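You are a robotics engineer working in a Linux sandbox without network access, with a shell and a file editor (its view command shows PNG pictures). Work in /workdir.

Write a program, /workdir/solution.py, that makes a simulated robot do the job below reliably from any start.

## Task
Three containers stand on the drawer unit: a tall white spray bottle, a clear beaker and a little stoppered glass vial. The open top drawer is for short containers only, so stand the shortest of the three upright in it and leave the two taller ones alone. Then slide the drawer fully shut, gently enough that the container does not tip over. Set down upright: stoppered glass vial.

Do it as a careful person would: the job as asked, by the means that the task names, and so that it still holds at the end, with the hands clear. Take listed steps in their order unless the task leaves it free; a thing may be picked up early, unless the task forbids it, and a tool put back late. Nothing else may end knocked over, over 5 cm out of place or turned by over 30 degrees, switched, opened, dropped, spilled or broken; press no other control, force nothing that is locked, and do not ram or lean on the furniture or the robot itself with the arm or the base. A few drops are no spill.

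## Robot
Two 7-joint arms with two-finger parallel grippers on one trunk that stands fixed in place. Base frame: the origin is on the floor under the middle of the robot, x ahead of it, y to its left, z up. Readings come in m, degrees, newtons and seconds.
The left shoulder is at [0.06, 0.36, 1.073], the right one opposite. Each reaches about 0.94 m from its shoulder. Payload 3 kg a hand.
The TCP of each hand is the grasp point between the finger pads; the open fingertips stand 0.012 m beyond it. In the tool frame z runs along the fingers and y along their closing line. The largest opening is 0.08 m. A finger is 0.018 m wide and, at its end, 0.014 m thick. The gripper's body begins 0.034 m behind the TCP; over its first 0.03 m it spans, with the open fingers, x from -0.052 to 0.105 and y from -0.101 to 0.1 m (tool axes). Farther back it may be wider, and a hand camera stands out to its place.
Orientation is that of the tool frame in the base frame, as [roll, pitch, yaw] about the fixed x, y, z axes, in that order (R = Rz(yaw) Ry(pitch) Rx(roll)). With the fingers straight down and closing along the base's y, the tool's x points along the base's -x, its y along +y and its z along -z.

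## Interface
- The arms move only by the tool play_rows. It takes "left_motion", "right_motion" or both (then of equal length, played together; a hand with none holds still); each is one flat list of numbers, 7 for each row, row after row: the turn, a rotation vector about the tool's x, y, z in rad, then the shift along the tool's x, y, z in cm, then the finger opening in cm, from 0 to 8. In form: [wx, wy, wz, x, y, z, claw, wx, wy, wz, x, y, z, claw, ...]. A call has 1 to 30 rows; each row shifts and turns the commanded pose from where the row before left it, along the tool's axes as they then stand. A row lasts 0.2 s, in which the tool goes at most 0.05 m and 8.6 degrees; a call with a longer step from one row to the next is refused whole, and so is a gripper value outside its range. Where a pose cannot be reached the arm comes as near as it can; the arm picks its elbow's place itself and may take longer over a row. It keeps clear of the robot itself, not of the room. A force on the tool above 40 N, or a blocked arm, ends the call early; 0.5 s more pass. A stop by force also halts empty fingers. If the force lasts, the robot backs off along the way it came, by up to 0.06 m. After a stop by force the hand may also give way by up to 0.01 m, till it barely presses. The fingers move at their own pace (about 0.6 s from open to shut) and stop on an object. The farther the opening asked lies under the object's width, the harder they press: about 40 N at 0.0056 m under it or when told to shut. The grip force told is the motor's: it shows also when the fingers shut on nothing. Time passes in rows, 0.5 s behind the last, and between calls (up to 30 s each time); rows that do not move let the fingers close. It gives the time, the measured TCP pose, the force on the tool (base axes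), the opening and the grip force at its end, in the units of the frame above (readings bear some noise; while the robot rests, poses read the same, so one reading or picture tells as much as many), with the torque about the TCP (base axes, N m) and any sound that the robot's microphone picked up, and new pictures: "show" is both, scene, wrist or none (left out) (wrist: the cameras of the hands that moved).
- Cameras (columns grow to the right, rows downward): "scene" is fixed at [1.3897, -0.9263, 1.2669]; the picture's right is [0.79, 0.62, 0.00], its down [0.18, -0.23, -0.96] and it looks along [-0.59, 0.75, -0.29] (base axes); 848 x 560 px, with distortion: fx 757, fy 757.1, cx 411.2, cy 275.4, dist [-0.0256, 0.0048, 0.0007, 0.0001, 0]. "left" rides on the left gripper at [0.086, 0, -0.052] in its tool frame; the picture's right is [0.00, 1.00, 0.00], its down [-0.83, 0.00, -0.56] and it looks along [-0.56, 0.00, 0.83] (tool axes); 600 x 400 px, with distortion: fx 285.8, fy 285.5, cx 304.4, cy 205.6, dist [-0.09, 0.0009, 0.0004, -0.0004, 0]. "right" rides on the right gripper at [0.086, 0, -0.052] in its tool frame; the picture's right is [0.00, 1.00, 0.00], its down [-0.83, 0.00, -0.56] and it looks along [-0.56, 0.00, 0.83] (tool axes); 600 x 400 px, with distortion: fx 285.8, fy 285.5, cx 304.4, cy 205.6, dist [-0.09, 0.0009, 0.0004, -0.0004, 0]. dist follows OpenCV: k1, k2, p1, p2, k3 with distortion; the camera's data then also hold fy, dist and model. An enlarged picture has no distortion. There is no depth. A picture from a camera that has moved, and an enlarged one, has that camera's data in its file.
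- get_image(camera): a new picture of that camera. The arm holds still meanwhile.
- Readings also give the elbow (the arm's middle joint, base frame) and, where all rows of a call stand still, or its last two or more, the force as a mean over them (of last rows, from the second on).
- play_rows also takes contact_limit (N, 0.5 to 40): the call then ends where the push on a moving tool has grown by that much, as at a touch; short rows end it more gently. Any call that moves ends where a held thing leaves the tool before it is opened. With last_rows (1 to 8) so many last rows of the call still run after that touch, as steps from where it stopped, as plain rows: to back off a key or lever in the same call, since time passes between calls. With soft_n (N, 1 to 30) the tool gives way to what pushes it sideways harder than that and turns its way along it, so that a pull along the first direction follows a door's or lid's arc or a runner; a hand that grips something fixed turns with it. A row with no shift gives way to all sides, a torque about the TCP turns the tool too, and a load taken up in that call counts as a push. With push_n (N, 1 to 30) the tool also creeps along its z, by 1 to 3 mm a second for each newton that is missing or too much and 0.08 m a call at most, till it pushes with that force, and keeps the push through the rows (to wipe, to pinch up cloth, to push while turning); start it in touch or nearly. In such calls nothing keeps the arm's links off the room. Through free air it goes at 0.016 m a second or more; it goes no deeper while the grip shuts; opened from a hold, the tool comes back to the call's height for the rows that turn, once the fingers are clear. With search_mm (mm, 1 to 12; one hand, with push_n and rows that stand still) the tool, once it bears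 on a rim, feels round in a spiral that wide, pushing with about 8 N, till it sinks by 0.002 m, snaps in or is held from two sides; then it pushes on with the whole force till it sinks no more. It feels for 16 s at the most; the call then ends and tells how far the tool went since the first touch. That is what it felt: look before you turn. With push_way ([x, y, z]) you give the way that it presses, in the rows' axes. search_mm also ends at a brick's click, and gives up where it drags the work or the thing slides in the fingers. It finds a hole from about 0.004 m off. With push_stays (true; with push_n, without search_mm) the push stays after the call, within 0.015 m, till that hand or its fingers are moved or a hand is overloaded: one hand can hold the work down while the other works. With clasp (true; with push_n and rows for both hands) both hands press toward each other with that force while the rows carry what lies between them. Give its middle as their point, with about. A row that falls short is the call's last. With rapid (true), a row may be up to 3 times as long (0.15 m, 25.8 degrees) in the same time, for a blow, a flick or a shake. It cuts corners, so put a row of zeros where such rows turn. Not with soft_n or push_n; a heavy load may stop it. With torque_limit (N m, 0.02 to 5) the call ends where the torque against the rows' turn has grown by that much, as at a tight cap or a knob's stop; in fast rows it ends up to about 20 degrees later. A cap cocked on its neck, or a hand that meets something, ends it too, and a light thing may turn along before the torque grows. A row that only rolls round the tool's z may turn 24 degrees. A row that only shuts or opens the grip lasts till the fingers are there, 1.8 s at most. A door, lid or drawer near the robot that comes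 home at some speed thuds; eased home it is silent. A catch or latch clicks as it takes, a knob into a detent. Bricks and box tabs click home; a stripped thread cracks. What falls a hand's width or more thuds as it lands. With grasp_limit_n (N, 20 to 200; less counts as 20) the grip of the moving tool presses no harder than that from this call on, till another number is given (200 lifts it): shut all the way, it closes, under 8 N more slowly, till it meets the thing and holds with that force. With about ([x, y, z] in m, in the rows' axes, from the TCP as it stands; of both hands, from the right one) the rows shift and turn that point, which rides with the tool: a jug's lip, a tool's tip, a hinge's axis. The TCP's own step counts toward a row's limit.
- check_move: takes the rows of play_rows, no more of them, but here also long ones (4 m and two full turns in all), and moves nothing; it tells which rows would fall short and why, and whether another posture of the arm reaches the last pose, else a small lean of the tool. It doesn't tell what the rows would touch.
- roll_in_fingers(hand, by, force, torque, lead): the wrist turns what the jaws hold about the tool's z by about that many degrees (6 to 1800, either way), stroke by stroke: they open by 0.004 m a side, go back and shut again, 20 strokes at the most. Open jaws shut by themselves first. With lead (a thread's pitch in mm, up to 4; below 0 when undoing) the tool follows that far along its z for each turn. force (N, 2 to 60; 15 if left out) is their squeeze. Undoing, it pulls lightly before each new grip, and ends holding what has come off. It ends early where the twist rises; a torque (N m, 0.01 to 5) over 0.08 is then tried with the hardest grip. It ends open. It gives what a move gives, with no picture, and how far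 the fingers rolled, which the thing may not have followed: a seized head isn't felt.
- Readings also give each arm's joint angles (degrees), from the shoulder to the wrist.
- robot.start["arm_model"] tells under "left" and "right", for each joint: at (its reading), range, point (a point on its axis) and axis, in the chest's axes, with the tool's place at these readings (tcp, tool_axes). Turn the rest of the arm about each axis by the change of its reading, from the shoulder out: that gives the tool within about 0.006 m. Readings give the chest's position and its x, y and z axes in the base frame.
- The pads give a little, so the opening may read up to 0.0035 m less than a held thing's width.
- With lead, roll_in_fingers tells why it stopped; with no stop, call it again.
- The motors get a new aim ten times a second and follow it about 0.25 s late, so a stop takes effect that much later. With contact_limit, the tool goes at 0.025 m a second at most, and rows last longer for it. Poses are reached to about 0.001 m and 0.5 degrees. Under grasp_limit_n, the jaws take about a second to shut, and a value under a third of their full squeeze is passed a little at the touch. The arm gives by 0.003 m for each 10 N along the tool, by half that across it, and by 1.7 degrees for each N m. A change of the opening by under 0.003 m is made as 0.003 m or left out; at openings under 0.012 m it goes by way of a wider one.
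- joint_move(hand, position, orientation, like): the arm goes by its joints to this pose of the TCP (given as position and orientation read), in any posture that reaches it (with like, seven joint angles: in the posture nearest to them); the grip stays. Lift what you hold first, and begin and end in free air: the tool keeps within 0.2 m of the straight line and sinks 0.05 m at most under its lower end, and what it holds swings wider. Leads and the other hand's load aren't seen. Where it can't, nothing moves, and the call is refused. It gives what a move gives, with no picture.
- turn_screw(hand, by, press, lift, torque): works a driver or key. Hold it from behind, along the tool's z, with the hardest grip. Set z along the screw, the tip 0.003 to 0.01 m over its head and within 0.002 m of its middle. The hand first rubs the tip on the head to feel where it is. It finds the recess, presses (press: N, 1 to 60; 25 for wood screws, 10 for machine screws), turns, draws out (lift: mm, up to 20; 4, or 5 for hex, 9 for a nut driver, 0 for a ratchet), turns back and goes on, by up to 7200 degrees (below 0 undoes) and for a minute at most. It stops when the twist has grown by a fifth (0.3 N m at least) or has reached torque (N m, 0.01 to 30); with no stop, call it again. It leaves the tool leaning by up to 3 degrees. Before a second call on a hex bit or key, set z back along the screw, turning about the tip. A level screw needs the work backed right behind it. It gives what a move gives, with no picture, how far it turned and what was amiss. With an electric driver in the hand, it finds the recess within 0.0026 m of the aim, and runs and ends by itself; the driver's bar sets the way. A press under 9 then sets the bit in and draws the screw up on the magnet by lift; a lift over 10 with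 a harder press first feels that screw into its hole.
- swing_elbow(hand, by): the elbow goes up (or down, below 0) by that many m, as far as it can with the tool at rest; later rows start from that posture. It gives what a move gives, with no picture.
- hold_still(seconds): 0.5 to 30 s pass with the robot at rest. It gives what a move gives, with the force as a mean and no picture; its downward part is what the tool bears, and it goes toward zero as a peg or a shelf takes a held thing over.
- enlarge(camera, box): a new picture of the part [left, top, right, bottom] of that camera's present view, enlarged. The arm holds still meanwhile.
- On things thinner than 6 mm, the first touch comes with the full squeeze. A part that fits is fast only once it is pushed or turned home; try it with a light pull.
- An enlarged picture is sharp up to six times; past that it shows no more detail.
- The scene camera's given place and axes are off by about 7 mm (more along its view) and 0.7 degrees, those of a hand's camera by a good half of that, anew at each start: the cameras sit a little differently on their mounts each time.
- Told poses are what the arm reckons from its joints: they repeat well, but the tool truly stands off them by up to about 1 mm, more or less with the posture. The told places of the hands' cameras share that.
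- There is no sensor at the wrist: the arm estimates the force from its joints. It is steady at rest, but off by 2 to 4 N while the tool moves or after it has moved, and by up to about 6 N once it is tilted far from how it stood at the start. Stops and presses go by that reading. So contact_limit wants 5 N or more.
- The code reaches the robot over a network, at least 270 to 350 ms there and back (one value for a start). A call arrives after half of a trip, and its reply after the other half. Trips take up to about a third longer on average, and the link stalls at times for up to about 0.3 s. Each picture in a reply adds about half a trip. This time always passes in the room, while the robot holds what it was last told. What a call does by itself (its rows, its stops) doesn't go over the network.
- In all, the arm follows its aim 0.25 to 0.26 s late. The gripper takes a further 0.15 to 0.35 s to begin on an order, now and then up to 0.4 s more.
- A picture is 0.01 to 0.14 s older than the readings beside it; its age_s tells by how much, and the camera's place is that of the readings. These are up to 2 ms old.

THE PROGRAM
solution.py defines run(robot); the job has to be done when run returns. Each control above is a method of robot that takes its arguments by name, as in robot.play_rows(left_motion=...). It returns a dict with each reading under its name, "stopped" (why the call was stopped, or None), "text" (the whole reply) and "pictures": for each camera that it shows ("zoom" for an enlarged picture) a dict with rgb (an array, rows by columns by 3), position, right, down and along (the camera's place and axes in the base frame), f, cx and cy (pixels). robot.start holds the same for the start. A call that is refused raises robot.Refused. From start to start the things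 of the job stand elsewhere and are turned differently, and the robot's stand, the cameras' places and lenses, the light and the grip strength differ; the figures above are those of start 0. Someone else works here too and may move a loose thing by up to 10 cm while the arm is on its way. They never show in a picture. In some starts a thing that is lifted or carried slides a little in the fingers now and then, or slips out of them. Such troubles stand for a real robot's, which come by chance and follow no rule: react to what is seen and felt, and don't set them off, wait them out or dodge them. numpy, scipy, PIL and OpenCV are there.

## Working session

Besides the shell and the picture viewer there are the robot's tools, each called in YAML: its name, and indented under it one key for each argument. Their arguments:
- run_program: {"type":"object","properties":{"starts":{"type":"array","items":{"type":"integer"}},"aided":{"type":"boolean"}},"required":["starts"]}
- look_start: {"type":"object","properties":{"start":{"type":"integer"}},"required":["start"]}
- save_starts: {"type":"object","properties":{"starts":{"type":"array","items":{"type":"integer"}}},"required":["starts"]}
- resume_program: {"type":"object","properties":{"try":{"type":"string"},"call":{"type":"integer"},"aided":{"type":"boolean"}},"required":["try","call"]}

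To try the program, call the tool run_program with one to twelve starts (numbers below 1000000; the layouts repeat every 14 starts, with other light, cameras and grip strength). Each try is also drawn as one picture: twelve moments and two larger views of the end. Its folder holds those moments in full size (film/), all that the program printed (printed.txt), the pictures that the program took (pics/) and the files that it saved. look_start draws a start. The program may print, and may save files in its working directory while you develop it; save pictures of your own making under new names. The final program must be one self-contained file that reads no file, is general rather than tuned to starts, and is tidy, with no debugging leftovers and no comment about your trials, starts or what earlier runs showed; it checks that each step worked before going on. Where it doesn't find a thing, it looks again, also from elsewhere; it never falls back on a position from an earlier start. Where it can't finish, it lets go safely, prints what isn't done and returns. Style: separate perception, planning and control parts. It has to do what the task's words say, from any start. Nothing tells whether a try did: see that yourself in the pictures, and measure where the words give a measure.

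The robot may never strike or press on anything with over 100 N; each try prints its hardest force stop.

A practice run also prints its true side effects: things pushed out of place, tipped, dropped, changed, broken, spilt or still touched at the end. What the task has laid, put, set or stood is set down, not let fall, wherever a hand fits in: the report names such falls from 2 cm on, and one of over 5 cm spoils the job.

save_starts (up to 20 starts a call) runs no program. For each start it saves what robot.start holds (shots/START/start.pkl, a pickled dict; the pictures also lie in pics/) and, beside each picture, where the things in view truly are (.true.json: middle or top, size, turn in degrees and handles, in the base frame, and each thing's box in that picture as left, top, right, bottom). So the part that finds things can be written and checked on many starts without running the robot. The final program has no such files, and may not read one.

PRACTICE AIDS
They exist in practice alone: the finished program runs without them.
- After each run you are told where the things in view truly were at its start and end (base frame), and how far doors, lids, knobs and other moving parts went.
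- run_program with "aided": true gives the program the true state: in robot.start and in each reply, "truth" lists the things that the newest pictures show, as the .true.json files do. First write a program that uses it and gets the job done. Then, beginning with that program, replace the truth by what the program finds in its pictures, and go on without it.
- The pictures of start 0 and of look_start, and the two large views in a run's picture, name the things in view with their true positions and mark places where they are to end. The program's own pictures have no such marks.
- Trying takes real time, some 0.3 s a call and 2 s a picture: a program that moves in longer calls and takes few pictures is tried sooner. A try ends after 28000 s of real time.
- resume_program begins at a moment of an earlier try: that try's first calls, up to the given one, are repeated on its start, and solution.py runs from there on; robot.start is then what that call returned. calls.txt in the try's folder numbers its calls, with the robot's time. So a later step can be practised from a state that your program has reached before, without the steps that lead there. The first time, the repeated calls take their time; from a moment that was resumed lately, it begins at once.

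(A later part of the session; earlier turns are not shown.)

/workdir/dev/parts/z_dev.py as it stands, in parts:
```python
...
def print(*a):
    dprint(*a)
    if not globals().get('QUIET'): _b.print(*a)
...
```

run_program:
  starts: [112,113,2714,31415,58206,77777,120998,346003,500011,654321,808080,999983]

```text
start 112: the program ran to its end; ended at 123 s after 45 calls; force stops 0; side effects: none; picture: runs/016_start112/film.png
truly, at the start (base frame, m): stoppered vial middle [0.936, 0.267, 0.894], turned -135.0 degrees; top supply unit drawer inside top [0.75, 0.043, 0.728], turned -45.0 degrees; top supply unit drawer middle [0.705, -0.002, 0.744], slid to 0.445 (shut 0.0, open 0.445)
truly, at the end (base frame, m): stoppered vial middle [1.105, 0.323, 0.752], turned -155.0 degrees; top supply unit drawer middle [1.02, 0.313, 0.744], slid to -0.0 (shut 0.0, open 0.445); cleanroom sponge middle [1.059, 0.183, 0.883]; inspection lamp button middle [0.499, -0.685, 1.177], slid to -0.0 (shut 0.0, open 0.004); waste beaker middle [1.135, 0.282, 0.917], turned -135.0 degrees; rubber stopper middle [1.105, 0.323, 0.775], turned -155.0 degrees
truly, parts that move: top supply unit drawer slides from 0 (shut) to 445 (open) mm: 445 at the start, -0 to 445 on the way, -0 at the end; inspection lamp button slides from 0 (shut) to 4 (open) mm: -0 at the start, -0 to -0 on the way, -0 at the end
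Done: the vial stands in the drawer, and the drawer is shut.

start 113: the program ran to its end; ended at 123 s after 46 calls; force stops 0; side effects: none; picture: runs/016_start113/film.png
truly, at the start (base frame, m): stoppered vial middle [0.783, 0.277, 0.894], turned -135.0 degrees; top supply unit drawer inside top [0.68, -0.027, 0.728], turned -45.0 degrees; top supply unit drawer middle [0.634, -0.073, 0.744], slid to 0.445 (shut 0.0, open 0.445); rubber stopper middle [0.783, 0.277, 0.916], turned -135.0 degrees
truly, at the end (base frame, m): stoppered vial middle [1.004, 0.223, 0.752], turned -159.0 degrees; top supply unit drawer middle [0.949, 0.242, 0.744], slid to -0.0 (shut 0.0, open 0.445); cleanroom sponge middle [0.989, 0.112, 0.883]; waste beaker middle [0.983, 0.293, 0.917], turned -135.0 degrees; rubber stopper middle [1.004, 0.223, 0.775], turned -159.0 degrees; inspection lamp button middle [0.428, -0.755, 1.177], slid to -0.0 (shut 0.0, open 0.004)
truly, parts that move: top supply unit drawer slides from 0 (shut) to 445 (open) mm: 445 at the start, -0 to 445 on the way, -0 at the end; second supply unit drawer slides from 0 (shut) to 445 (open) mm: 0 at the start, 0 to 0 on the way, 0 at the end; third supply unit drawer slides from 0 (shut) to 445 (open) mm: 0 at the start, 0 to 0 on the way, 0 at the end; inspection lamp button slides from 0 (shut) to 4 (open) mm: -0 at the start, -0 to -0 on the way, -0 at the end
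Done: the vial stands in the drawer, and the drawer is shut.

start 2714: the program ran to its end; ended at 124 s after 45 calls; force stops 0; side effects: none; picture: runs/016_start2714/film.png
truly, at the start (base frame, m): stoppered vial middle [0.933, 0.27, 0.894], turned -135.0 degrees; top supply unit drawer inside top [0.75, 0.043, 0.728], turned -45.0 degrees; top supply unit drawer middle [0.705, -0.002, 0.744], slid to 0.445 (shut 0.0, open 0.445)
truly, at the end (base frame, m): stoppered vial middle [1.102, 0.319, 0.752], turned -154.0 degrees; top supply unit drawer middle [1.02, 0.313, 0.744], slid to -0.0 (shut 0.0, open 0.445); cleanroom sponge middle [1.059, 0.183, 0.883]; inspection lamp button middle [0.499, -0.685, 1.177], slid to -0.0 (shut 0.0, open 0.004); waste beaker middle [1.132, 0.285, 0.917], turned -135.0 degrees; rubber stopper middle [1.102, 0.319, 0.775], turned -154.0 degrees
truly, parts that move: top supply unit drawer slides from 0 (shut) to 445 (open) mm: 445 at the start, -0 to 445 on the way, -0 at the end; second supply unit drawer slides from 0 (shut) to 445 (open) mm: 0 at the start, 0 to 0 on the way, 0 at the end; third supply unit drawer slides from 0 (shut) to 445 (open) mm: 0 at the start, 0 to 0 on the way, 0 at the end; inspection lamp button slides from 0 (shut) to 4 (open) mm: -0 at the start, -0 to -0 on the way, -0 at the end
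Done: the vial stands in the drawer, and the drawer is shut.

start 31415: the program ran to its end; ended at 121 s after 41 calls; force stops 0; side effects: none; picture: runs/016_start31415/film.png
truly, at the start (base frame, m): stoppered vial middle [0.782, 0.137, 0.894], turned -135.0 degrees; top supply unit drawer inside top [0.609, -0.098, 0.728], turned -45.0 degrees; top supply unit drawer middle [0.564, -0.143, 0.744], slid to 0.445 (shut 0.0, open 0.445); rubber stopper middle [0.782, 0.137, 0.916], turned -135.0 degrees; cleanroom sponge middle [0.918, 0.041, 0.883]
truly, at the end (base frame, m): stoppered vial middle [0.904, 0.126, 0.752], turned -163.0 degrees; top supply unit drawer middle [0.878, 0.171, 0.744], slid to -0.0 (shut 0.0, open 0.445); cleanroom sponge middle [0.918, 0.041, 0.883]; rubber stopper middle [0.904, 0.126, 0.775], turned -163.0 degrees; waste beaker middle [0.981, 0.153, 0.917], turned -135.0 degrees
truly, parts that move: top supply unit drawer slides from 0 (shut) to 445 (open) mm: 445 at the start, -0 to 445 on the way, -0 at the end; second supply unit drawer slides from 0 (shut) to 445 (open) mm: 0 at the start, 0 to 0 on the way, 0 at the end; third supply unit drawer slides from 0 (shut) to 445 (open) mm: 0 at the start, 0 to 0 on the way, 0 at the end
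Done: the vial stands in the drawer, and the drawer is shut.

start 58206: the program ran to its end; ended at 124 s after 45 calls; force stops 0; side effects: none; picture: runs/016_start58206/film.png
truly, at the start (base frame, m): stoppered vial middle [0.838, 0.202, 0.894], turned -135.0 degrees; top supply unit drawer inside top [0.68, -0.098, 0.728], turned -45.0 degrees; top supply unit drawer middle [0.634, -0.144, 0.744], slid to 0.445 (shut 0.0, open 0.445); rubber stopper middle [0.838, 0.202, 0.916], turned -135.0 degrees
truly, at the end (base frame, m): stoppered vial middle [0.973, 0.124, 0.752], turned -166.0 degrees; top supply unit drawer middle [0.949, 0.171, 0.744], slid to -0.0 (shut 0.0, open 0.445); cleanroom sponge middle [0.989, 0.041, 0.883]; rubber stopper middle [0.973, 0.124, 0.775], turned -166.0 degrees; waste beaker middle [1.037, 0.217, 0.917], turned -135.0 degrees
truly, parts that move: top supply unit drawer slides from 0 (shut) to 445 (open) mm: 445 at the start, 0 to 445 on the way, -0 at the end; second supply unit drawer slides from 0 (shut) to 445 (open) mm: 0 at the start, 0 to 0 on the way, 0 at the end; third supply unit drawer slides from 0 (shut) to 445 (open) mm: 0 at the start, 0 to 0 on the way, 0 at the end
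Done: the vial stands in the drawer, and the drawer is shut.

start 77777: the program ran to its end; ended at 119 s after 41 calls; force stops 0; side effects: none; picture: runs/016_start77777/film.png
truly, at the start (base frame, m): stoppered vial middle [0.796, 0.123, 0.894], turned -135.0 degrees; top supply unit drawer inside top [0.609, -0.098, 0.728], turned -45.0 degrees; top supply unit drawer middle [0.564, -0.143, 0.744], slid to 0.445 (shut 0.0, open 0.445); rubber stopper middle [0.796, 0.123, 0.916], turned -135.0 degrees
truly, at the end (base frame, m): stoppered vial middle [0.905, 0.122, 0.752], turned -163.0 degrees; top supply unit drawer middle [0.878, 0.171, 0.744], slid to -0.0 (shut 0.0, open 0.445); cleanroom sponge middle [0.918, 0.041, 0.883]; rubber stopper middle [0.905, 0.122, 0.775], turned -163.0 degrees; waste beaker middle [0.995, 0.139, 0.917], turned -135.0 degrees
truly, parts that move: top supply unit drawer slides from 0 (shut) to 445 (open) mm: 445 at the start, -0 to 445 on the way, -0 at the end; second supply unit drawer slides from 0 (shut) to 445 (open) mm: 0 at the start, 0 to 0 on the way, 0 at the end; alcohol spray bottle trigger turns from 0 (shut) to 20 (open) degrees: -0 at the start, -0 to -0 on the way, -0 at the end; third supply unit drawer slides from 0 (shut) to 445 (open) mm: 0 at the start, 0 to 0 on the way, 0 at the end
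Done: the vial stands in the drawer, and the drawer is shut.

start 120998: the program ran to its end; ended at 123 s after 46 calls; force stops 0; side effects: none; picture: runs/016_start120998/film.png
truly, at the start (base frame, m): stoppered vial middle [0.915, 0.349, 0.894], turned -135.0 degrees; top supply unit drawer inside top [0.75, 0.043, 0.728], turned -45.0 degrees; top supply unit drawer middle [0.705, -0.002, 0.744], slid to 0.445 (shut 0.0, open 0.445)
truly, at the end (base frame, m): stoppered vial middle [1.1, 0.323, 0.752], turned -144.0 degrees; top supply unit drawer middle [1.02, 0.313, 0.744], slid to -0.0 (shut 0.0, open 0.445); cleanroom sponge middle [1.059, 0.183, 0.883]; inspection lamp button middle [0.499, -0.685, 1.177], slid to -0.0 (shut 0.0, open 0.004); waste beaker middle [1.114, 0.365, 0.917], turned -135.0 degrees; rubber stopper middle [1.1, 0.323, 0.775], turned -144.0 degrees
truly, parts that move: top supply unit drawer slides from 0 (shut) to 445 (open) mm: 445 at the start, -0 to 445 on the way, -0 at the end; second supply unit drawer slides from 0 (shut) to 445 (open) mm: 0 at the start, 0 to 0 on the way, 0 at the end; third supply unit drawer slides from 0 (shut) to 445 (open) mm: 0 at the start, 0 to 0 on the way, 0 at the end; inspection lamp button slides from 0 (shut) to 4 (open) mm: -0 at the start, -0 to -0 on the way, -0 at the end
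Done: the vial stands in the drawer, and the drawer is shut.

start 346003: the program ran to its end; ended at 120 s after 42 calls; force stops 0; side effects: none; picture: runs/016_start346003/film.png
truly, at the start (base frame, m): stoppered vial middle [0.796, 0.123, 0.894], turned -135.0 degrees; top supply unit drawer inside top [0.609, -0.098, 0.728], turned -45.0 degrees; top supply unit drawer middle [0.564, -0.144, 0.744], slid to 0.445 (shut 0.0, open 0.445); rubber stopper middle [0.796, 0.123, 0.916], turned -135.0 degrees; cleanroom sponge middle [0.918, 0.041, 0.883]; waste beaker middle [0.995, 0.138, 0.917], turned -135.0 degrees
truly, at the end (base frame, m): stoppered vial middle [0.904, 0.127, 0.752], turned -159.0 degrees; top supply unit drawer middle [0.878, 0.171, 0.744], slid to -0.0 (shut 0.0, open 0.445); cleanroom sponge middle [0.918, 0.041, 0.883]; rubber stopper middle [0.904, 0.127, 0.775], turned -159.0 degrees; waste beaker middle [0.995, 0.138, 0.917], turned -135.0 degrees
truly, parts that move: top supply unit drawer slides from 0 (shut) to 445 (open) mm: 445 at the start, -0 to 445 on the way, -0 at the end; second supply unit drawer slides from 0 (shut) to 445 (open) mm: 0 at the start, 0 to 0 on the way, 0 at the end; alcohol spray bottle trigger turns from 0 (shut) to 20 (open) degrees: -0 at the start, -0 to -0 on the way, -0 at the end; third supply unit drawer slides from 0 (shut) to 445 (open) mm: 0 at the start, 0 to 0 on the way, 0 at the end
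Done: the vial stands in the drawer, and the drawer is shut.

start 500011: the program ran to its end; ended at 125 s after 46 calls; force stops 0; side effects: none; picture: runs/016_start500011/film.png
truly, at the start (base frame, m): stoppered vial middle [0.783, 0.277, 0.894], turned -135.0 degrees; top supply unit drawer inside top [0.68, -0.028, 0.728], turned -45.0 degrees; top supply unit drawer middle [0.634, -0.073, 0.744], slid to 0.445 (shut 0.0, open 0.445); rubber stopper middle [0.783, 0.277, 0.916], turned -135.0 degrees
truly, at the end (base frame, m): stoppered vial middle [1.002, 0.223, 0.752], turned -152.0 degrees; top supply unit drawer middle [0.949, 0.242, 0.744], slid to -0.0 (shut 0.0, open 0.445); cleanroom sponge middle [0.989, 0.112, 0.883]; waste beaker middle [0.983, 0.293, 0.917], turned -135.0 degrees; rubber stopper middle [1.002, 0.223, 0.775], turned -152.0 degrees; inspection lamp button middle [0.428, -0.755, 1.177], slid to -0.0 (shut 0.0, open 0.004)
truly, parts that move: top supply unit drawer slides from 0 (shut) to 445 (open) mm: 445 at the start, -0 to 445 on the way, -0 at the end; inspection lamp button slides from 0 (shut) to 4 (open) mm: -0 at the start, -0 to -0 on the way, -0 at the end
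Done: the vial stands in the drawer, and the drawer is shut.

start 654321: the program ran to its end; ended at 149 s after 59 calls; force stops 0; side effects: none; picture: runs/016_start654321/film.png
truly, at the start (base frame, m): stoppered vial middle [0.95, 0.252, 0.894], turned -135.0 degrees; top supply unit drawer inside top [0.75, 0.043, 0.728], turned -45.0 degrees; top supply unit drawer middle [0.705, -0.002, 0.744], slid to 0.445 (shut 0.0, open 0.445)
truly, at the end (base frame, m): stoppered vial middle [1.106, 0.324, 0.752], turned -141.0 degrees; top supply unit drawer middle [1.02, 0.313, 0.744], slid to -0.0 (shut 0.0, open 0.445); cleanroom sponge middle [1.059, 0.183, 0.883]; inspection lamp button middle [0.499, -0.685, 1.177], slid to -0.0 (shut 0.0, open 0.004); waste beaker middle [1.15, 0.267, 0.917], turned -135.0 degrees; rubber stopper middle [1.106, 0.324, 0.775], turned -141.0 degrees
truly, parts that move: top supply unit drawer slides from 0 (shut) to 445 (open) mm: 445 at the start, 0 to 445 on the way, -0 at the end; inspection lamp button slides from 0 (shut) to 4 (open) mm: -0 at the start, -0 to -0 on the way, -0 at the end
Looking again: the vial slid in the fingers.
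Done: the vial stands in the drawer, and the drawer is shut.

start 808080: the program ran to its end; ended at 119 s after 41 calls; force stops 0; side effects: none; picture: runs/016_start808080/film.png
truly, at the start (base frame, m): stoppered vial middle [0.936, 0.267, 0.894], turned -135.0 degrees; top supply unit drawer inside top [0.75, 0.043, 0.728], turned -45.0 degrees; top supply unit drawer middle [0.705, -0.002, 0.744], slid to 0.445 (shut 0.0, open 0.445)
truly, at the end (base frame, m): stoppered vial middle [1.105, 0.322, 0.752], turned -155.0 degrees; top supply unit drawer middle [1.02, 0.313, 0.744], slid to -0.0 (shut 0.0, open 0.445); cleanroom sponge middle [1.059, 0.183, 0.883]; inspection lamp button middle [0.499, -0.685, 1.177], slid to -0.0 (shut 0.0, open 0.004); waste beaker middle [1.135, 0.282, 0.917], turned -135.0 degrees; rubber stopper middle [1.105, 0.322, 0.775], turned -155.0 degrees
truly, parts that move: top supply unit drawer slides from 0 (shut) to 445 (open) mm: 445 at the start, 0 to 445 on the way, -0 at the end; second supply unit drawer slides from 0 (shut) to 445 (open) mm: 0 at the start, 0 to 0 on the way, 0 at the end; third supply unit drawer slides from 0 (shut) to 445 (open) mm: 0 at the start, 0 to 0 on the way, 0 at the end; inspection lamp button slides from 0 (shut) to 4 (open) mm: -0 at the start, -0 to -0 on the way, -0 at the end
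Done: the vial stands in the drawer, and the drawer is shut.

start 999983: the program ran to its end; ended at 124 s after 42 calls; force stops 0; side effects: none; picture: runs/016_start999983/film.png
truly, at the start (base frame, m): stoppered vial middle [0.935, 0.267, 0.894], turned -135.0 degrees; top supply unit drawer inside top [0.75, 0.043, 0.728], turned -45.0 degrees; top supply unit drawer middle [0.705, -0.002, 0.744], slid to 0.445 (shut 0.0, open 0.445)
truly, at the end (base frame, m): stoppered vial middle [1.072, 0.293, 0.752], turned -150.0 degrees; top supply unit drawer middle [1.02, 0.313, 0.744], slid to -0.0 (shut 0.0, open 0.445); cleanroom sponge middle [1.059, 0.183, 0.883]; inspection lamp button middle [0.499, -0.685, 1.177], slid to -0.0 (shut 0.0, open 0.004); waste beaker middle [1.135, 0.282, 0.917], turned -135.0 degrees; rubber stopper middle [1.072, 0.293, 0.775], turned -150.0 degrees
truly, parts that move: top supply unit drawer slides from 0 (shut) to 445 (open) mm: 445 at the start, -0 to 445 on the way, -0 at the end; second supply unit drawer slides from 0 (shut) to 445 (open) mm: 0 at the start, 0 to 0 on the way, 0 at the end; inspection lamp button slides from 0 (shut) to 4 (open) mm: -0 at the start, -0 to -0 on the way, -0 at the end
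Done: the vial stands in the drawer, and the drawer is shut.
```

View /workdir/runs/016_start654321/film.png

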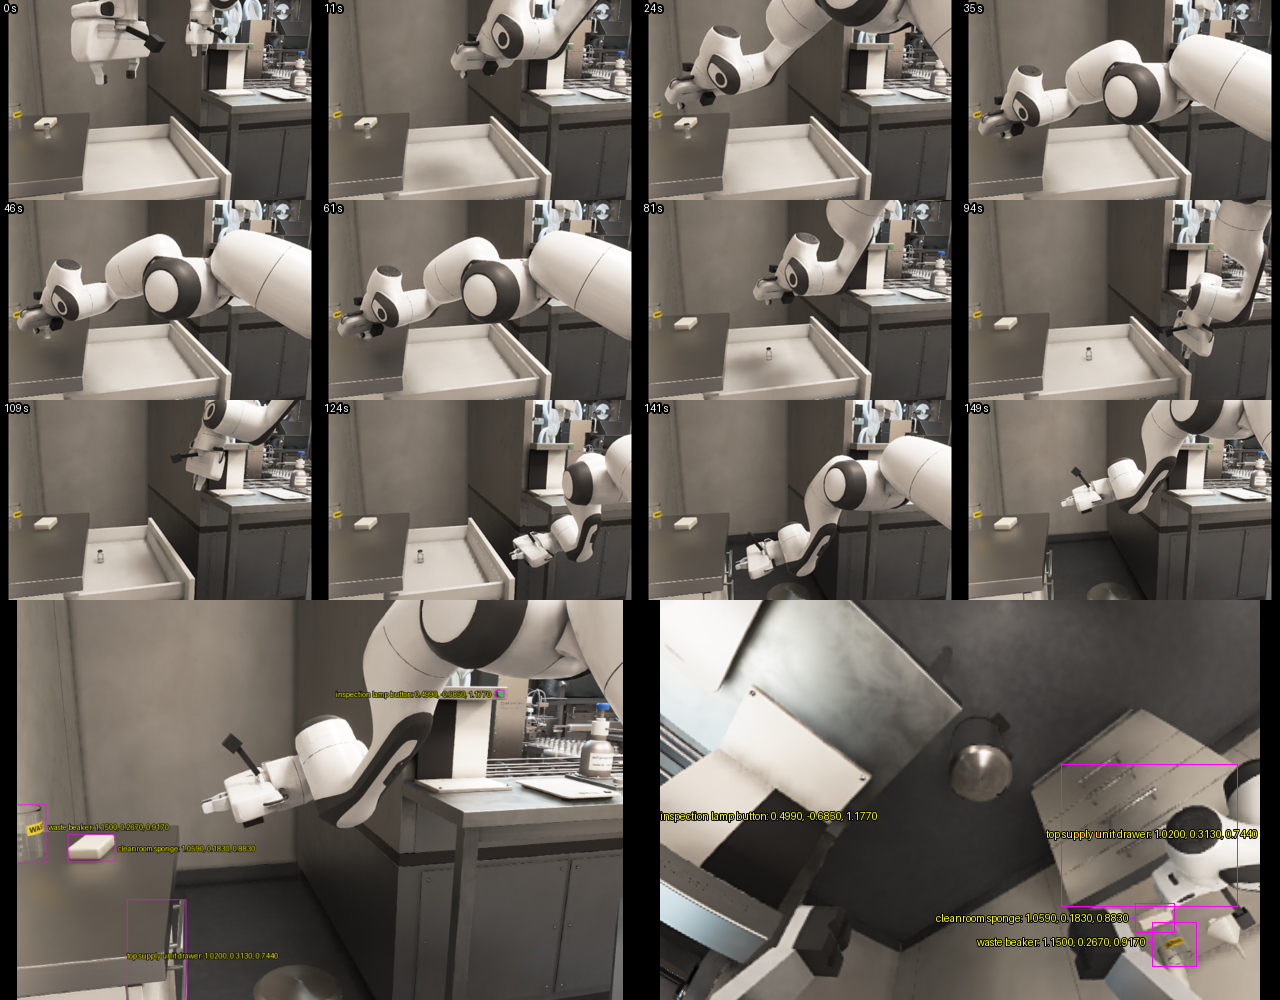

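```bash
cd /workdir && python - <<'EOF'
import glob,cv2,numpy as np
fs=sorted(glob.glob('runs/016_start654321/pics/*_left.png'))[2:]
ims=[]
for f in fs:
    im=cv2.imread(f); im=cv2.resize(im,(450,300)); cv2.putText(im,f.split('/')[-1],(5,18),0,0.6,(0,255,255),1); ims.append(im)
while len(ims)%3: ims.append(np.zeros_like(ims[0]))
cv2.imwrite('v/slid654321.png',np.vstack([np.hstack(ims[i:i+3]) for i in range(0,len(ims),3)]))
print(fs)
EOF
```

```text
['runs/016_start654321/pics/008_left.png', 'runs/016_start654321/pics/011_left.png', 'runs/016_start654321/pics/014_left.png', 'runs/016_start654321/pics/018_left.png', 'runs/016_start654321/pics/032_left.png', 'runs/016_start654321/pics/036_left.png', 'runs/016_start654321/pics/051_left.png', 'runs/016_start654321/pics/066_left.png']
```

View /workdir/v/slid654321.png

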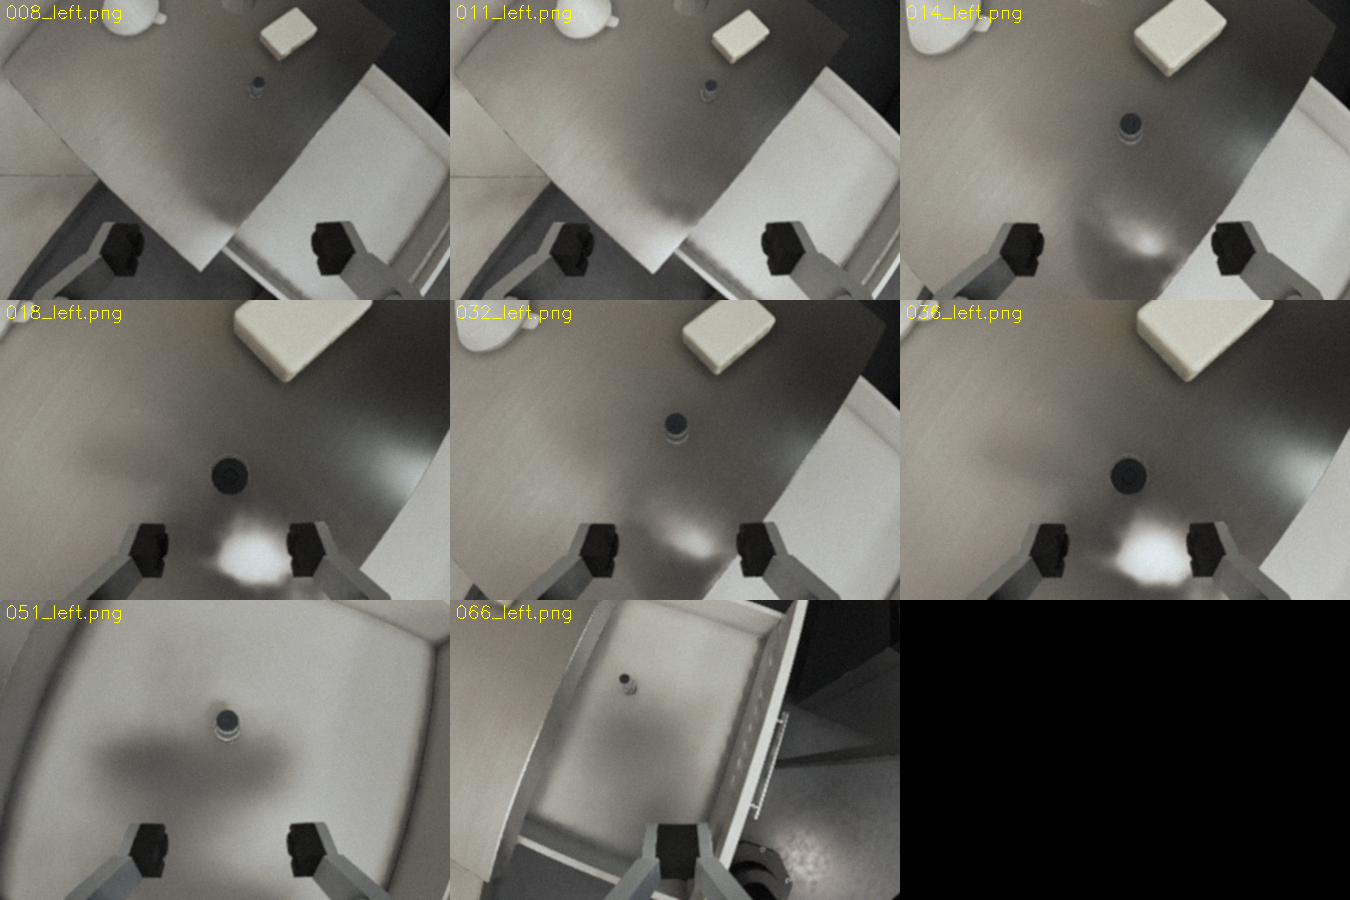

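run_program:
  starts: [1400,1401,1402,1403,1404,1405,1406,1407,1408,1409,1410,1411]

```text
start 1400: the program ran to its end; ended at 125 s after 46 calls; force stops 0; side effects: none; picture: runs/017_start1400/film.png
truly, at the start (base frame, m): stoppered vial middle [0.935, 0.267, 0.894], turned -135.0 degrees; top supply unit drawer inside top [0.75, 0.043, 0.728], turned -45.0 degrees; top supply unit drawer middle [0.705, -0.002, 0.744], slid to 0.445 (shut 0.0, open 0.445)
truly, at the end (base frame, m): stoppered vial middle [1.075, 0.293, 0.752], turned -157.0 degrees; top supply unit drawer middle [1.02, 0.313, 0.744], slid to -0.0 (shut 0.0, open 0.445); cleanroom sponge middle [1.059, 0.183, 0.883]; inspection lamp button middle [0.499, -0.685, 1.177], slid to -0.0 (shut 0.0, open 0.004); waste beaker middle [1.135, 0.282, 0.917], turned -135.0 degrees; rubber stopper middle [1.075, 0.293, 0.775], turned -157.0 degrees
truly, parts that move: top supply unit drawer slides from 0 (shut) to 445 (open) mm: 445 at the start, -0 to 445 on the way, -0 at the end; second supply unit drawer slides from 0 (shut) to 445 (open) mm: 0 at the start, 0 to 0 on the way, 0 at the end; third supply unit drawer slides from 0 (shut) to 445 (open) mm: 0 at the start, 0 to 0 on the way, 0 at the end; inspection lamp button slides from 0 (shut) to 4 (open) mm: -0 at the start, -0 to -0 on the way, -0 at the end
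Done: the vial stands in the drawer, and the drawer is shut.

start 1401: the program ran to its end; ended at 125 s after 46 calls; force stops 0; side effects: none; picture: runs/017_start1401/film.png
truly, at the start (base frame, m): stoppered vial middle [0.783, 0.277, 0.894], turned -135.0 degrees; top supply unit drawer inside top [0.68, -0.027, 0.728], turned -45.0 degrees; top supply unit drawer middle [0.634, -0.073, 0.744], slid to 0.445 (shut 0.0, open 0.445); rubber stopper middle [0.783, 0.277, 0.916], turned -135.0 degrees
truly, at the end (base frame, m): stoppered vial middle [1.001, 0.223, 0.752], turned -164.0 degrees; top supply unit drawer middle [0.949, 0.242, 0.744], slid to -0.0 (shut 0.0, open 0.445); cleanroom sponge middle [0.989, 0.112, 0.883]; waste beaker middle [0.983, 0.293, 0.917], turned -135.0 degrees; rubber stopper middle [1.001, 0.223, 0.775], turned -164.0 degrees; inspection lamp button middle [0.428, -0.755, 1.177], slid to -0.0 (shut 0.0, open 0.004)
truly, parts that move: top supply unit drawer slides from 0 (shut) to 445 (open) mm: 445 at the start, -0 to 445 on the way, -0 at the end; second supply unit drawer slides from 0 (shut) to 445 (open) mm: 0 at the start, 0 to 0 on the way, 0 at the end; third supply unit drawer slides from 0 (shut) to 445 (open) mm: 0 at the start, 0 to 0 on the way, 0 at the end; inspection lamp button slides from 0 (shut) to 4 (open) mm: -0 at the start, -0 to -0 on the way, -0 at the end
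Done: the vial stands in the drawer, and the drawer is shut.

start 1402: the program ran to its end; ended at 126 s after 45 calls; force stops 0; side effects: none; picture: runs/017_start1402/film.png
truly, at the start (base frame, m): stoppered vial middle [0.772, 0.359, 0.894], turned -135.0 degrees; top supply unit drawer inside top [0.715, 0.008, 0.728], turned -45.0 degrees; top supply unit drawer middle [0.67, -0.037, 0.744], slid to 0.445 (shut 0.0, open 0.445); rubber stopper middle [0.772, 0.359, 0.916], turned -135.0 degrees
truly, at the end (base frame, m): stoppered vial middle [1.065, 0.29, 0.752], turned -165.0 degrees; top supply unit drawer middle [0.984, 0.277, 0.744], slid to -0.0 (shut 0.0, open 0.445); cleanroom sponge middle [1.024, 0.147, 0.883]; waste beaker middle [0.971, 0.375, 0.917], turned -135.0 degrees; inspection lamp button middle [0.464, -0.72, 1.177], slid to -0.0 (shut 0.0, open 0.004); rubber stopper middle [1.065, 0.29, 0.775], turned -165.0 degrees
truly, parts that move: top supply unit drawer slides from 0 (shut) to 445 (open) mm: 445 at the start, -0 to 445 on the way, -0 at the end; second supply unit drawer slides from 0 (shut) to 445 (open) mm: 0 at the start, 0 to 0 on the way, 0 at the end; third supply unit drawer slides from 0 (shut) to 445 (open) mm: 0 at the start, 0 to 0 on the way, 0 at the end; inspection lamp button slides from 0 (shut) to 4 (open) mm: -0 at the start, -0 to -0 on the way, -0 at the end
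Done: the vial stands in the drawer, and the drawer is shut.

start 1403: the program ran to its end; ended at 123 s after 46 calls; force stops 0; side effects: none; picture: runs/017_start1403/film.png
truly, at the start (base frame, m): stoppered vial middle [0.95, 0.252, 0.894], turned -135.0 degrees; top supply unit drawer inside top [0.75, 0.043, 0.728], turned -45.0 degrees; top supply unit drawer middle [0.705, -0.002, 0.744], slid to 0.445 (shut 0.0, open 0.445)
truly, at the end (base frame, m): stoppered vial middle [1.076, 0.295, 0.752], turned -156.0 degrees; top supply unit drawer middle [1.02, 0.313, 0.744], slid to -0.0 (shut 0.0, open 0.445); cleanroom sponge middle [1.059, 0.183, 0.883]; inspection lamp button middle [0.499, -0.685, 1.177], slid to -0.0 (shut 0.0, open 0.004); waste beaker middle [1.15, 0.267, 0.917], turned -135.0 degrees; rubber stopper middle [1.076, 0.295, 0.775], turned -156.0 degrees
truly, parts that move: top supply unit drawer slides from 0 (shut) to 445 (open) mm: 445 at the start, 0 to 445 on the way, -0 at the end; second supply unit drawer slides from 0 (shut) to 445 (open) mm: 0 at the start, 0 to 0 on the way, 0 at the end; third supply unit drawer slides from 0 (shut) to 445 (open) mm: 0 at the start, 0 to 0 on the way, 0 at the end; inspection lamp button slides from 0 (shut) to 4 (open) mm: -0 at the start, -0 to -0 on the way, -0 at the end
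Done: the vial stands in the drawer, and the drawer is shut.

start 1404: the program ran to its end; ended at 125 s after 45 calls; force stops 0; side effects: none; picture: runs/017_start1404/film.png
truly, at the start (base frame, m): stoppered vial middle [0.833, 0.369, 0.894], turned -135.0 degrees; top supply unit drawer inside top [0.75, 0.043, 0.728], turned -45.0 degrees; top supply unit drawer middle [0.705, -0.002, 0.744], slid to 0.445 (shut 0.0, open 0.445); rubber stopper middle [0.833, 0.369, 0.916], turned -135.0 degrees
truly, at the end (base frame, m): stoppered vial middle [1.102, 0.32, 0.752], turned -162.0 degrees; top supply unit drawer middle [1.02, 0.313, 0.744], slid to -0.0 (shut 0.0, open 0.445); cleanroom sponge middle [1.059, 0.183, 0.883]; inspection lamp button middle [0.499, -0.685, 1.177], slid to -0.0 (shut 0.0, open 0.004); waste beaker middle [1.032, 0.385, 0.917], turned -135.0 degrees; rubber stopper middle [1.102, 0.32, 0.775], turned -162.0 degrees
truly, parts that move: top supply unit drawer slides from 0 (shut) to 445 (open) mm: 445 at the start, 0 to 445 on the way, -0 at the end; second supply unit drawer slides from 0 (shut) to 445 (open) mm: 0 at the start, 0 to 0 on the way, 0 at the end; third supply unit drawer slides from 0 (shut) to 445 (open) mm: 0 at the start, 0 to 0 on the way, 0 at the end; inspection lamp button slides from 0 (shut) to 4 (open) mm: -0 at the start, -0 to -0 on the way, -0 at the end
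Done: the vial stands in the drawer, and the drawer is shut.

start 1405: the program ran to its end; ended at 124 s after 45 calls; force stops 0; side effects: none; picture: runs/017_start1405/film.png
truly, at the start (base frame, m): stoppered vial middle [0.936, 0.267, 0.894], turned -135.0 degrees; top supply unit drawer inside top [0.75, 0.043, 0.728], turned -45.0 degrees; top supply unit drawer middle [0.705, -0.002, 0.744], slid to 0.445 (shut 0.0, open 0.445); rubber stopper middle [0.936, 0.267, 0.916], turned -135.0 degrees
truly, at the end (base frame, m): stoppered vial middle [1.101, 0.325, 0.752], turned -155.0 degrees; top supply unit drawer middle [1.02, 0.313, 0.744], slid to -0.0 (shut 0.0, open 0.445); cleanroom sponge middle [1.059, 0.183, 0.883]; inspection lamp button middle [0.499, -0.685, 1.177], slid to -0.0 (shut 0.0, open 0.004); waste beaker middle [1.135, 0.282, 0.917], turned -135.0 degrees; rubber stopper middle [1.101, 0.325, 0.775], turned -155.0 degrees
truly, parts that move: top supply unit drawer slides from 0 (shut) to 445 (open) mm: 445 at the start, 0 to 445 on the way, -0 at the end; second supply unit drawer slides from 0 (shut) to 445 (open) mm: 0 at the start, 0 to 0 on the way, 0 at the end; third supply unit drawer slides from 0 (shut) to 445 (open) mm: 0 at the start, 0 to 0 on the way, 0 at the end; inspection lamp button slides from 0 (shut) to 4 (open) mm: -0 at the start, -0 to -0 on the way, -0 at the end
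Done: the vial stands in the drawer, and the drawer is shut.

start 1406: the program ran to its end; ended at 128 s after 46 calls; force stops 0; side effects: none; picture: runs/017_start1406/film.png
truly, at the start (base frame, m): stoppered vial middle [0.776, 0.214, 0.894], turned -135.0 degrees; top supply unit drawer inside top [0.68, -0.098, 0.728], turned -45.0 degrees; top supply unit drawer middle [0.634, -0.144, 0.744], slid to 0.445 (shut 0.0, open 0.445); rubber stopper middle [0.776, 0.214, 0.916], turned -135.0 degrees; waste beaker middle [0.975, 0.23, 0.917], turned -135.0 degrees
truly, at the end (base frame, m): stoppered vial middle [1.001, 0.151, 0.752], turned -159.0 degrees; top supply unit drawer middle [0.949, 0.171, 0.744], slid to -0.0 (shut 0.0, open 0.445); cleanroom sponge middle [0.989, 0.041, 0.883]; waste beaker middle [0.975, 0.23, 0.917], turned -135.0 degrees; rubber stopper middle [1.001, 0.151, 0.775], turned -159.0 degrees
truly, parts that move: top supply unit drawer slides from 0 (shut) to 445 (open) mm: 445 at the start, -0 to 445 on the way, -0 at the end; second supply unit drawer slides from 0 (shut) to 445 (open) mm: 0 at the start, 0 to 0 on the way, 0 at the end; third supply unit drawer slides from 0 (shut) to 445 (open) mm: 0 at the start, 0 to 0 on the way, 0 at the end
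Done: the vial stands in the drawer, and the drawer is shut.

start 1407: the program ran to its end; ended at 122 s after 42 calls; force stops 0; side effects: none; picture: runs/017_start1407/film.png
truly, at the start (base frame, m): stoppered vial middle [0.796, 0.123, 0.894], turned -135.0 degrees; top supply unit drawer inside top [0.609, -0.098, 0.728], turned -45.0 degrees; top supply unit drawer middle [0.564, -0.143, 0.744], slid to 0.445 (shut 0.0, open 0.445); rubber stopper middle [0.796, 0.123, 0.916], turned -135.0 degrees; cleanroom sponge middle [0.918, 0.041, 0.883]; waste beaker middle [0.995, 0.139, 0.917], turned -135.0 degrees; funnel middle [0.985, 0.341, 0.932], turned -115.0 degrees
truly, at the end (base frame, m): stoppered vial middle [0.903, 0.12, 0.752], turned -160.0 degrees; top supply unit drawer middle [0.878, 0.171, 0.744], slid to -0.0 (shut 0.0, open 0.445); cleanroom sponge middle [0.918, 0.041, 0.883]; rubber stopper middle [0.903, 0.12, 0.775], turned -160.0 degrees; waste beaker middle [0.995, 0.139, 0.917], turned -135.0 degrees
truly, parts that move: top supply unit drawer slides from 0 (shut) to 445 (open) mm: 445 at the start, -0 to 445 on the way, -0 at the end; second supply unit drawer slides from 0 (shut) to 445 (open) mm: 0 at the start, 0 to 0 on the way, 0 at the end; alcohol spray bottle trigger turns from 0 (shut) to 20 (open) degrees: -0 at the start, -0 to -0 on the way, -0 at the end; third supply unit drawer slides from 0 (shut) to 445 (open) mm: 0 at the start, 0 to 0 on the way, 0 at the end
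Done: the vial stands in the drawer, and the drawer is shut.

start 1408: the program ran to its end; ended at 127 s after 45 calls; force stops 0; side effects: none; picture: runs/017_start1408/film.png
truly, at the start (base frame, m): stoppered vial middle [0.838, 0.202, 0.894], turned -135.0 degrees; top supply unit drawer inside top [0.68, -0.098, 0.728], turned -45.0 degrees; top supply unit drawer middle [0.634, -0.144, 0.744], slid to 0.445 (shut 0.0, open 0.445); rubber stopper middle [0.838, 0.202, 0.916], turned -135.0 degrees
truly, at the end (base frame, m): stoppered vial middle [0.978, 0.124, 0.752], turned -165.0 degrees; top supply unit drawer middle [0.949, 0.171, 0.744], slid to -0.0 (shut 0.0, open 0.445); cleanroom sponge middle [0.989, 0.041, 0.883]; rubber stopper middle [0.978, 0.124, 0.775], turned -165.0 degrees; waste beaker middle [1.037, 0.217, 0.917], turned -135.0 degrees
truly, parts that move: top supply unit drawer slides from 0 (shut) to 445 (open) mm: 445 at the start, 0 to 445 on the way, -0 at the end; second supply unit drawer slides from 0 (shut) to 445 (open) mm: 0 at the start, 0 to 0 on the way, 0 at the end; third supply unit drawer slides from 0 (shut) to 445 (open) mm: 0 at the start, 0 to 0 on the way, 0 at the end
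Done: the vial stands in the drawer, and the drawer is shut.

start 1409: the program ran to its end; ended at 123 s after 44 calls; force stops 0; side effects: none; picture: runs/017_start1409/film.png
truly, at the start (base frame, m): stoppered vial middle [0.437, 0.8, 0.894], turned -90.0 degrees; top supply unit drawer inside top [0.5, 0.511, 0.728], turned 0.0 degrees; top supply unit drawer middle [0.5, 0.447, 0.744], slid to 0.445 (shut 0.0, open 0.445); rubber stopper middle [0.437, 0.8, 0.916], turned -90.0 degrees; funnel middle [0.417, 1.088, 0.932], turned -70.0 degrees
truly, at the end (base frame, m): stoppered vial middle [0.498, 0.877, 0.752], turned -135.0 degrees; top supply unit drawer middle [0.5, 0.892, 0.744], slid to -0.0 (shut 0.0, open 0.445); cleanroom sponge middle [0.62, 0.828, 0.883]; rubber stopper middle [0.498, 0.877, 0.775], turned -135.0 degrees; waste beaker middle [0.567, 0.952, 0.917], turned -90.0 degrees; inspection lamp button middle [0.837, -0.181, 1.177], slid to -0.0 (shut 0.0, open 0.004)
truly, parts that move: top supply unit drawer slides from 0 (shut) to 445 (open) mm: 445 at the start, 0 to 445 on the way, -0 at the end; digital scale tare button slides from 0 (shut) to 2 (open) mm: -0 at the start, -0 to -0 on the way, -0 at the end; second supply unit drawer slides from 0 (shut) to 445 (open) mm: 0 at the start, 0 to 0 on the way, 0 at the end; inspection lamp button slides from 0 (shut) to 4 (open) mm: -0 at the start, -0 to -0 on the way, -0 at the end
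Done: the vial stands in the drawer, and the drawer is shut.

start 1410: the program ran to its end; ended at 124 s after 46 calls; force stops 0; side effects: none; picture: runs/017_start1410/film.png
truly, at the start (base frame, m): stoppered vial middle [0.915, 0.349, 0.894], turned -135.0 degrees; top supply unit drawer inside top [0.75, 0.043, 0.728], turned -45.0 degrees; top supply unit drawer middle [0.705, -0.002, 0.744], slid to 0.445 (shut 0.0, open 0.445)
truly, at the end (base frame, m): stoppered vial middle [1.074, 0.294, 0.752], turned -162.0 degrees; top supply unit drawer middle [1.02, 0.313, 0.744], slid to -0.0 (shut 0.0, open 0.445); cleanroom sponge middle [1.059, 0.183, 0.883]; inspection lamp button middle [0.499, -0.685, 1.177], slid to -0.0 (shut 0.0, open 0.004); rubber stopper middle [1.074, 0.294, 0.775], turned -162.0 degrees; waste beaker middle [1.114, 0.365, 0.917], turned -135.0 degrees
truly, parts that move: top supply unit drawer slides from 0 (shut) to 445 (open) mm: 445 at the start, 0 to 445 on the way, -0 at the end; inspection lamp button slides from 0 (shut) to 4 (open) mm: -0 at the start, -0 to -0 on the way, -0 at the end; second supply unit drawer slides from 0 (shut) to 445 (open) mm: 0 at the start, 0 to 0 on the way, 0 at the end; alcohol spray bottle trigger turns from 0 (shut) to 20 (open) degrees: -0 at the start, -0 to -0 on the way, -0 at the end; third supply unit drawer slides from 0 (shut) to 445 (open) mm: 0 at the start, 0 to 0 on the way, 0 at the end
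Done: the vial stands in the drawer, and the drawer is shut.

start 1411: the program ran to its end; ended at 118 s after 41 calls; force stops 0; side effects: none; picture: runs/017_start1411/film.png
truly, at the start (base frame, m): stoppered vial middle [0.695, 0.224, 0.894], turned -135.0 degrees; top supply unit drawer inside top [0.609, -0.098, 0.728], turned -45.0 degrees; top supply unit drawer middle [0.564, -0.144, 0.744], slid to 0.445 (shut 0.0, open 0.445); rubber stopper middle [0.695, 0.224, 0.916], turned -135.0 degrees; waste beaker middle [0.894, 0.24, 0.917], turned -135.0 degrees; cleanroom sponge middle [0.918, 0.041, 0.883]; funnel middle [0.884, 0.442, 0.932], turned -115.0 degrees
truly, at the end (base frame, m): stoppered vial middle [0.904, 0.123, 0.752], turned -169.0 degrees; top supply unit drawer middle [0.878, 0.171, 0.744], slid to -0.0 (shut 0.0, open 0.445); cleanroom sponge middle [0.918, 0.041, 0.883]; waste beaker middle [0.894, 0.24, 0.917], turned -135.0 degrees; rubber stopper middle [0.904, 0.123, 0.775], turned -169.0 degrees
truly, parts that move: top supply unit drawer slides from 0 (shut) to 445 (open) mm: 445 at the start, 0 to 445 on the way, -0 at the end; second supply unit drawer slides from 0 (shut) to 445 (open) mm: 0 at the start, 0 to 0 on the way, 0 at the end; third supply unit drawer slides from 0 (shut) to 445 (open) mm: 0 at the start, 0 to 0 on the way, 0 at the end
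Done: the vial stands in the drawer, and the drawer is shut.
```

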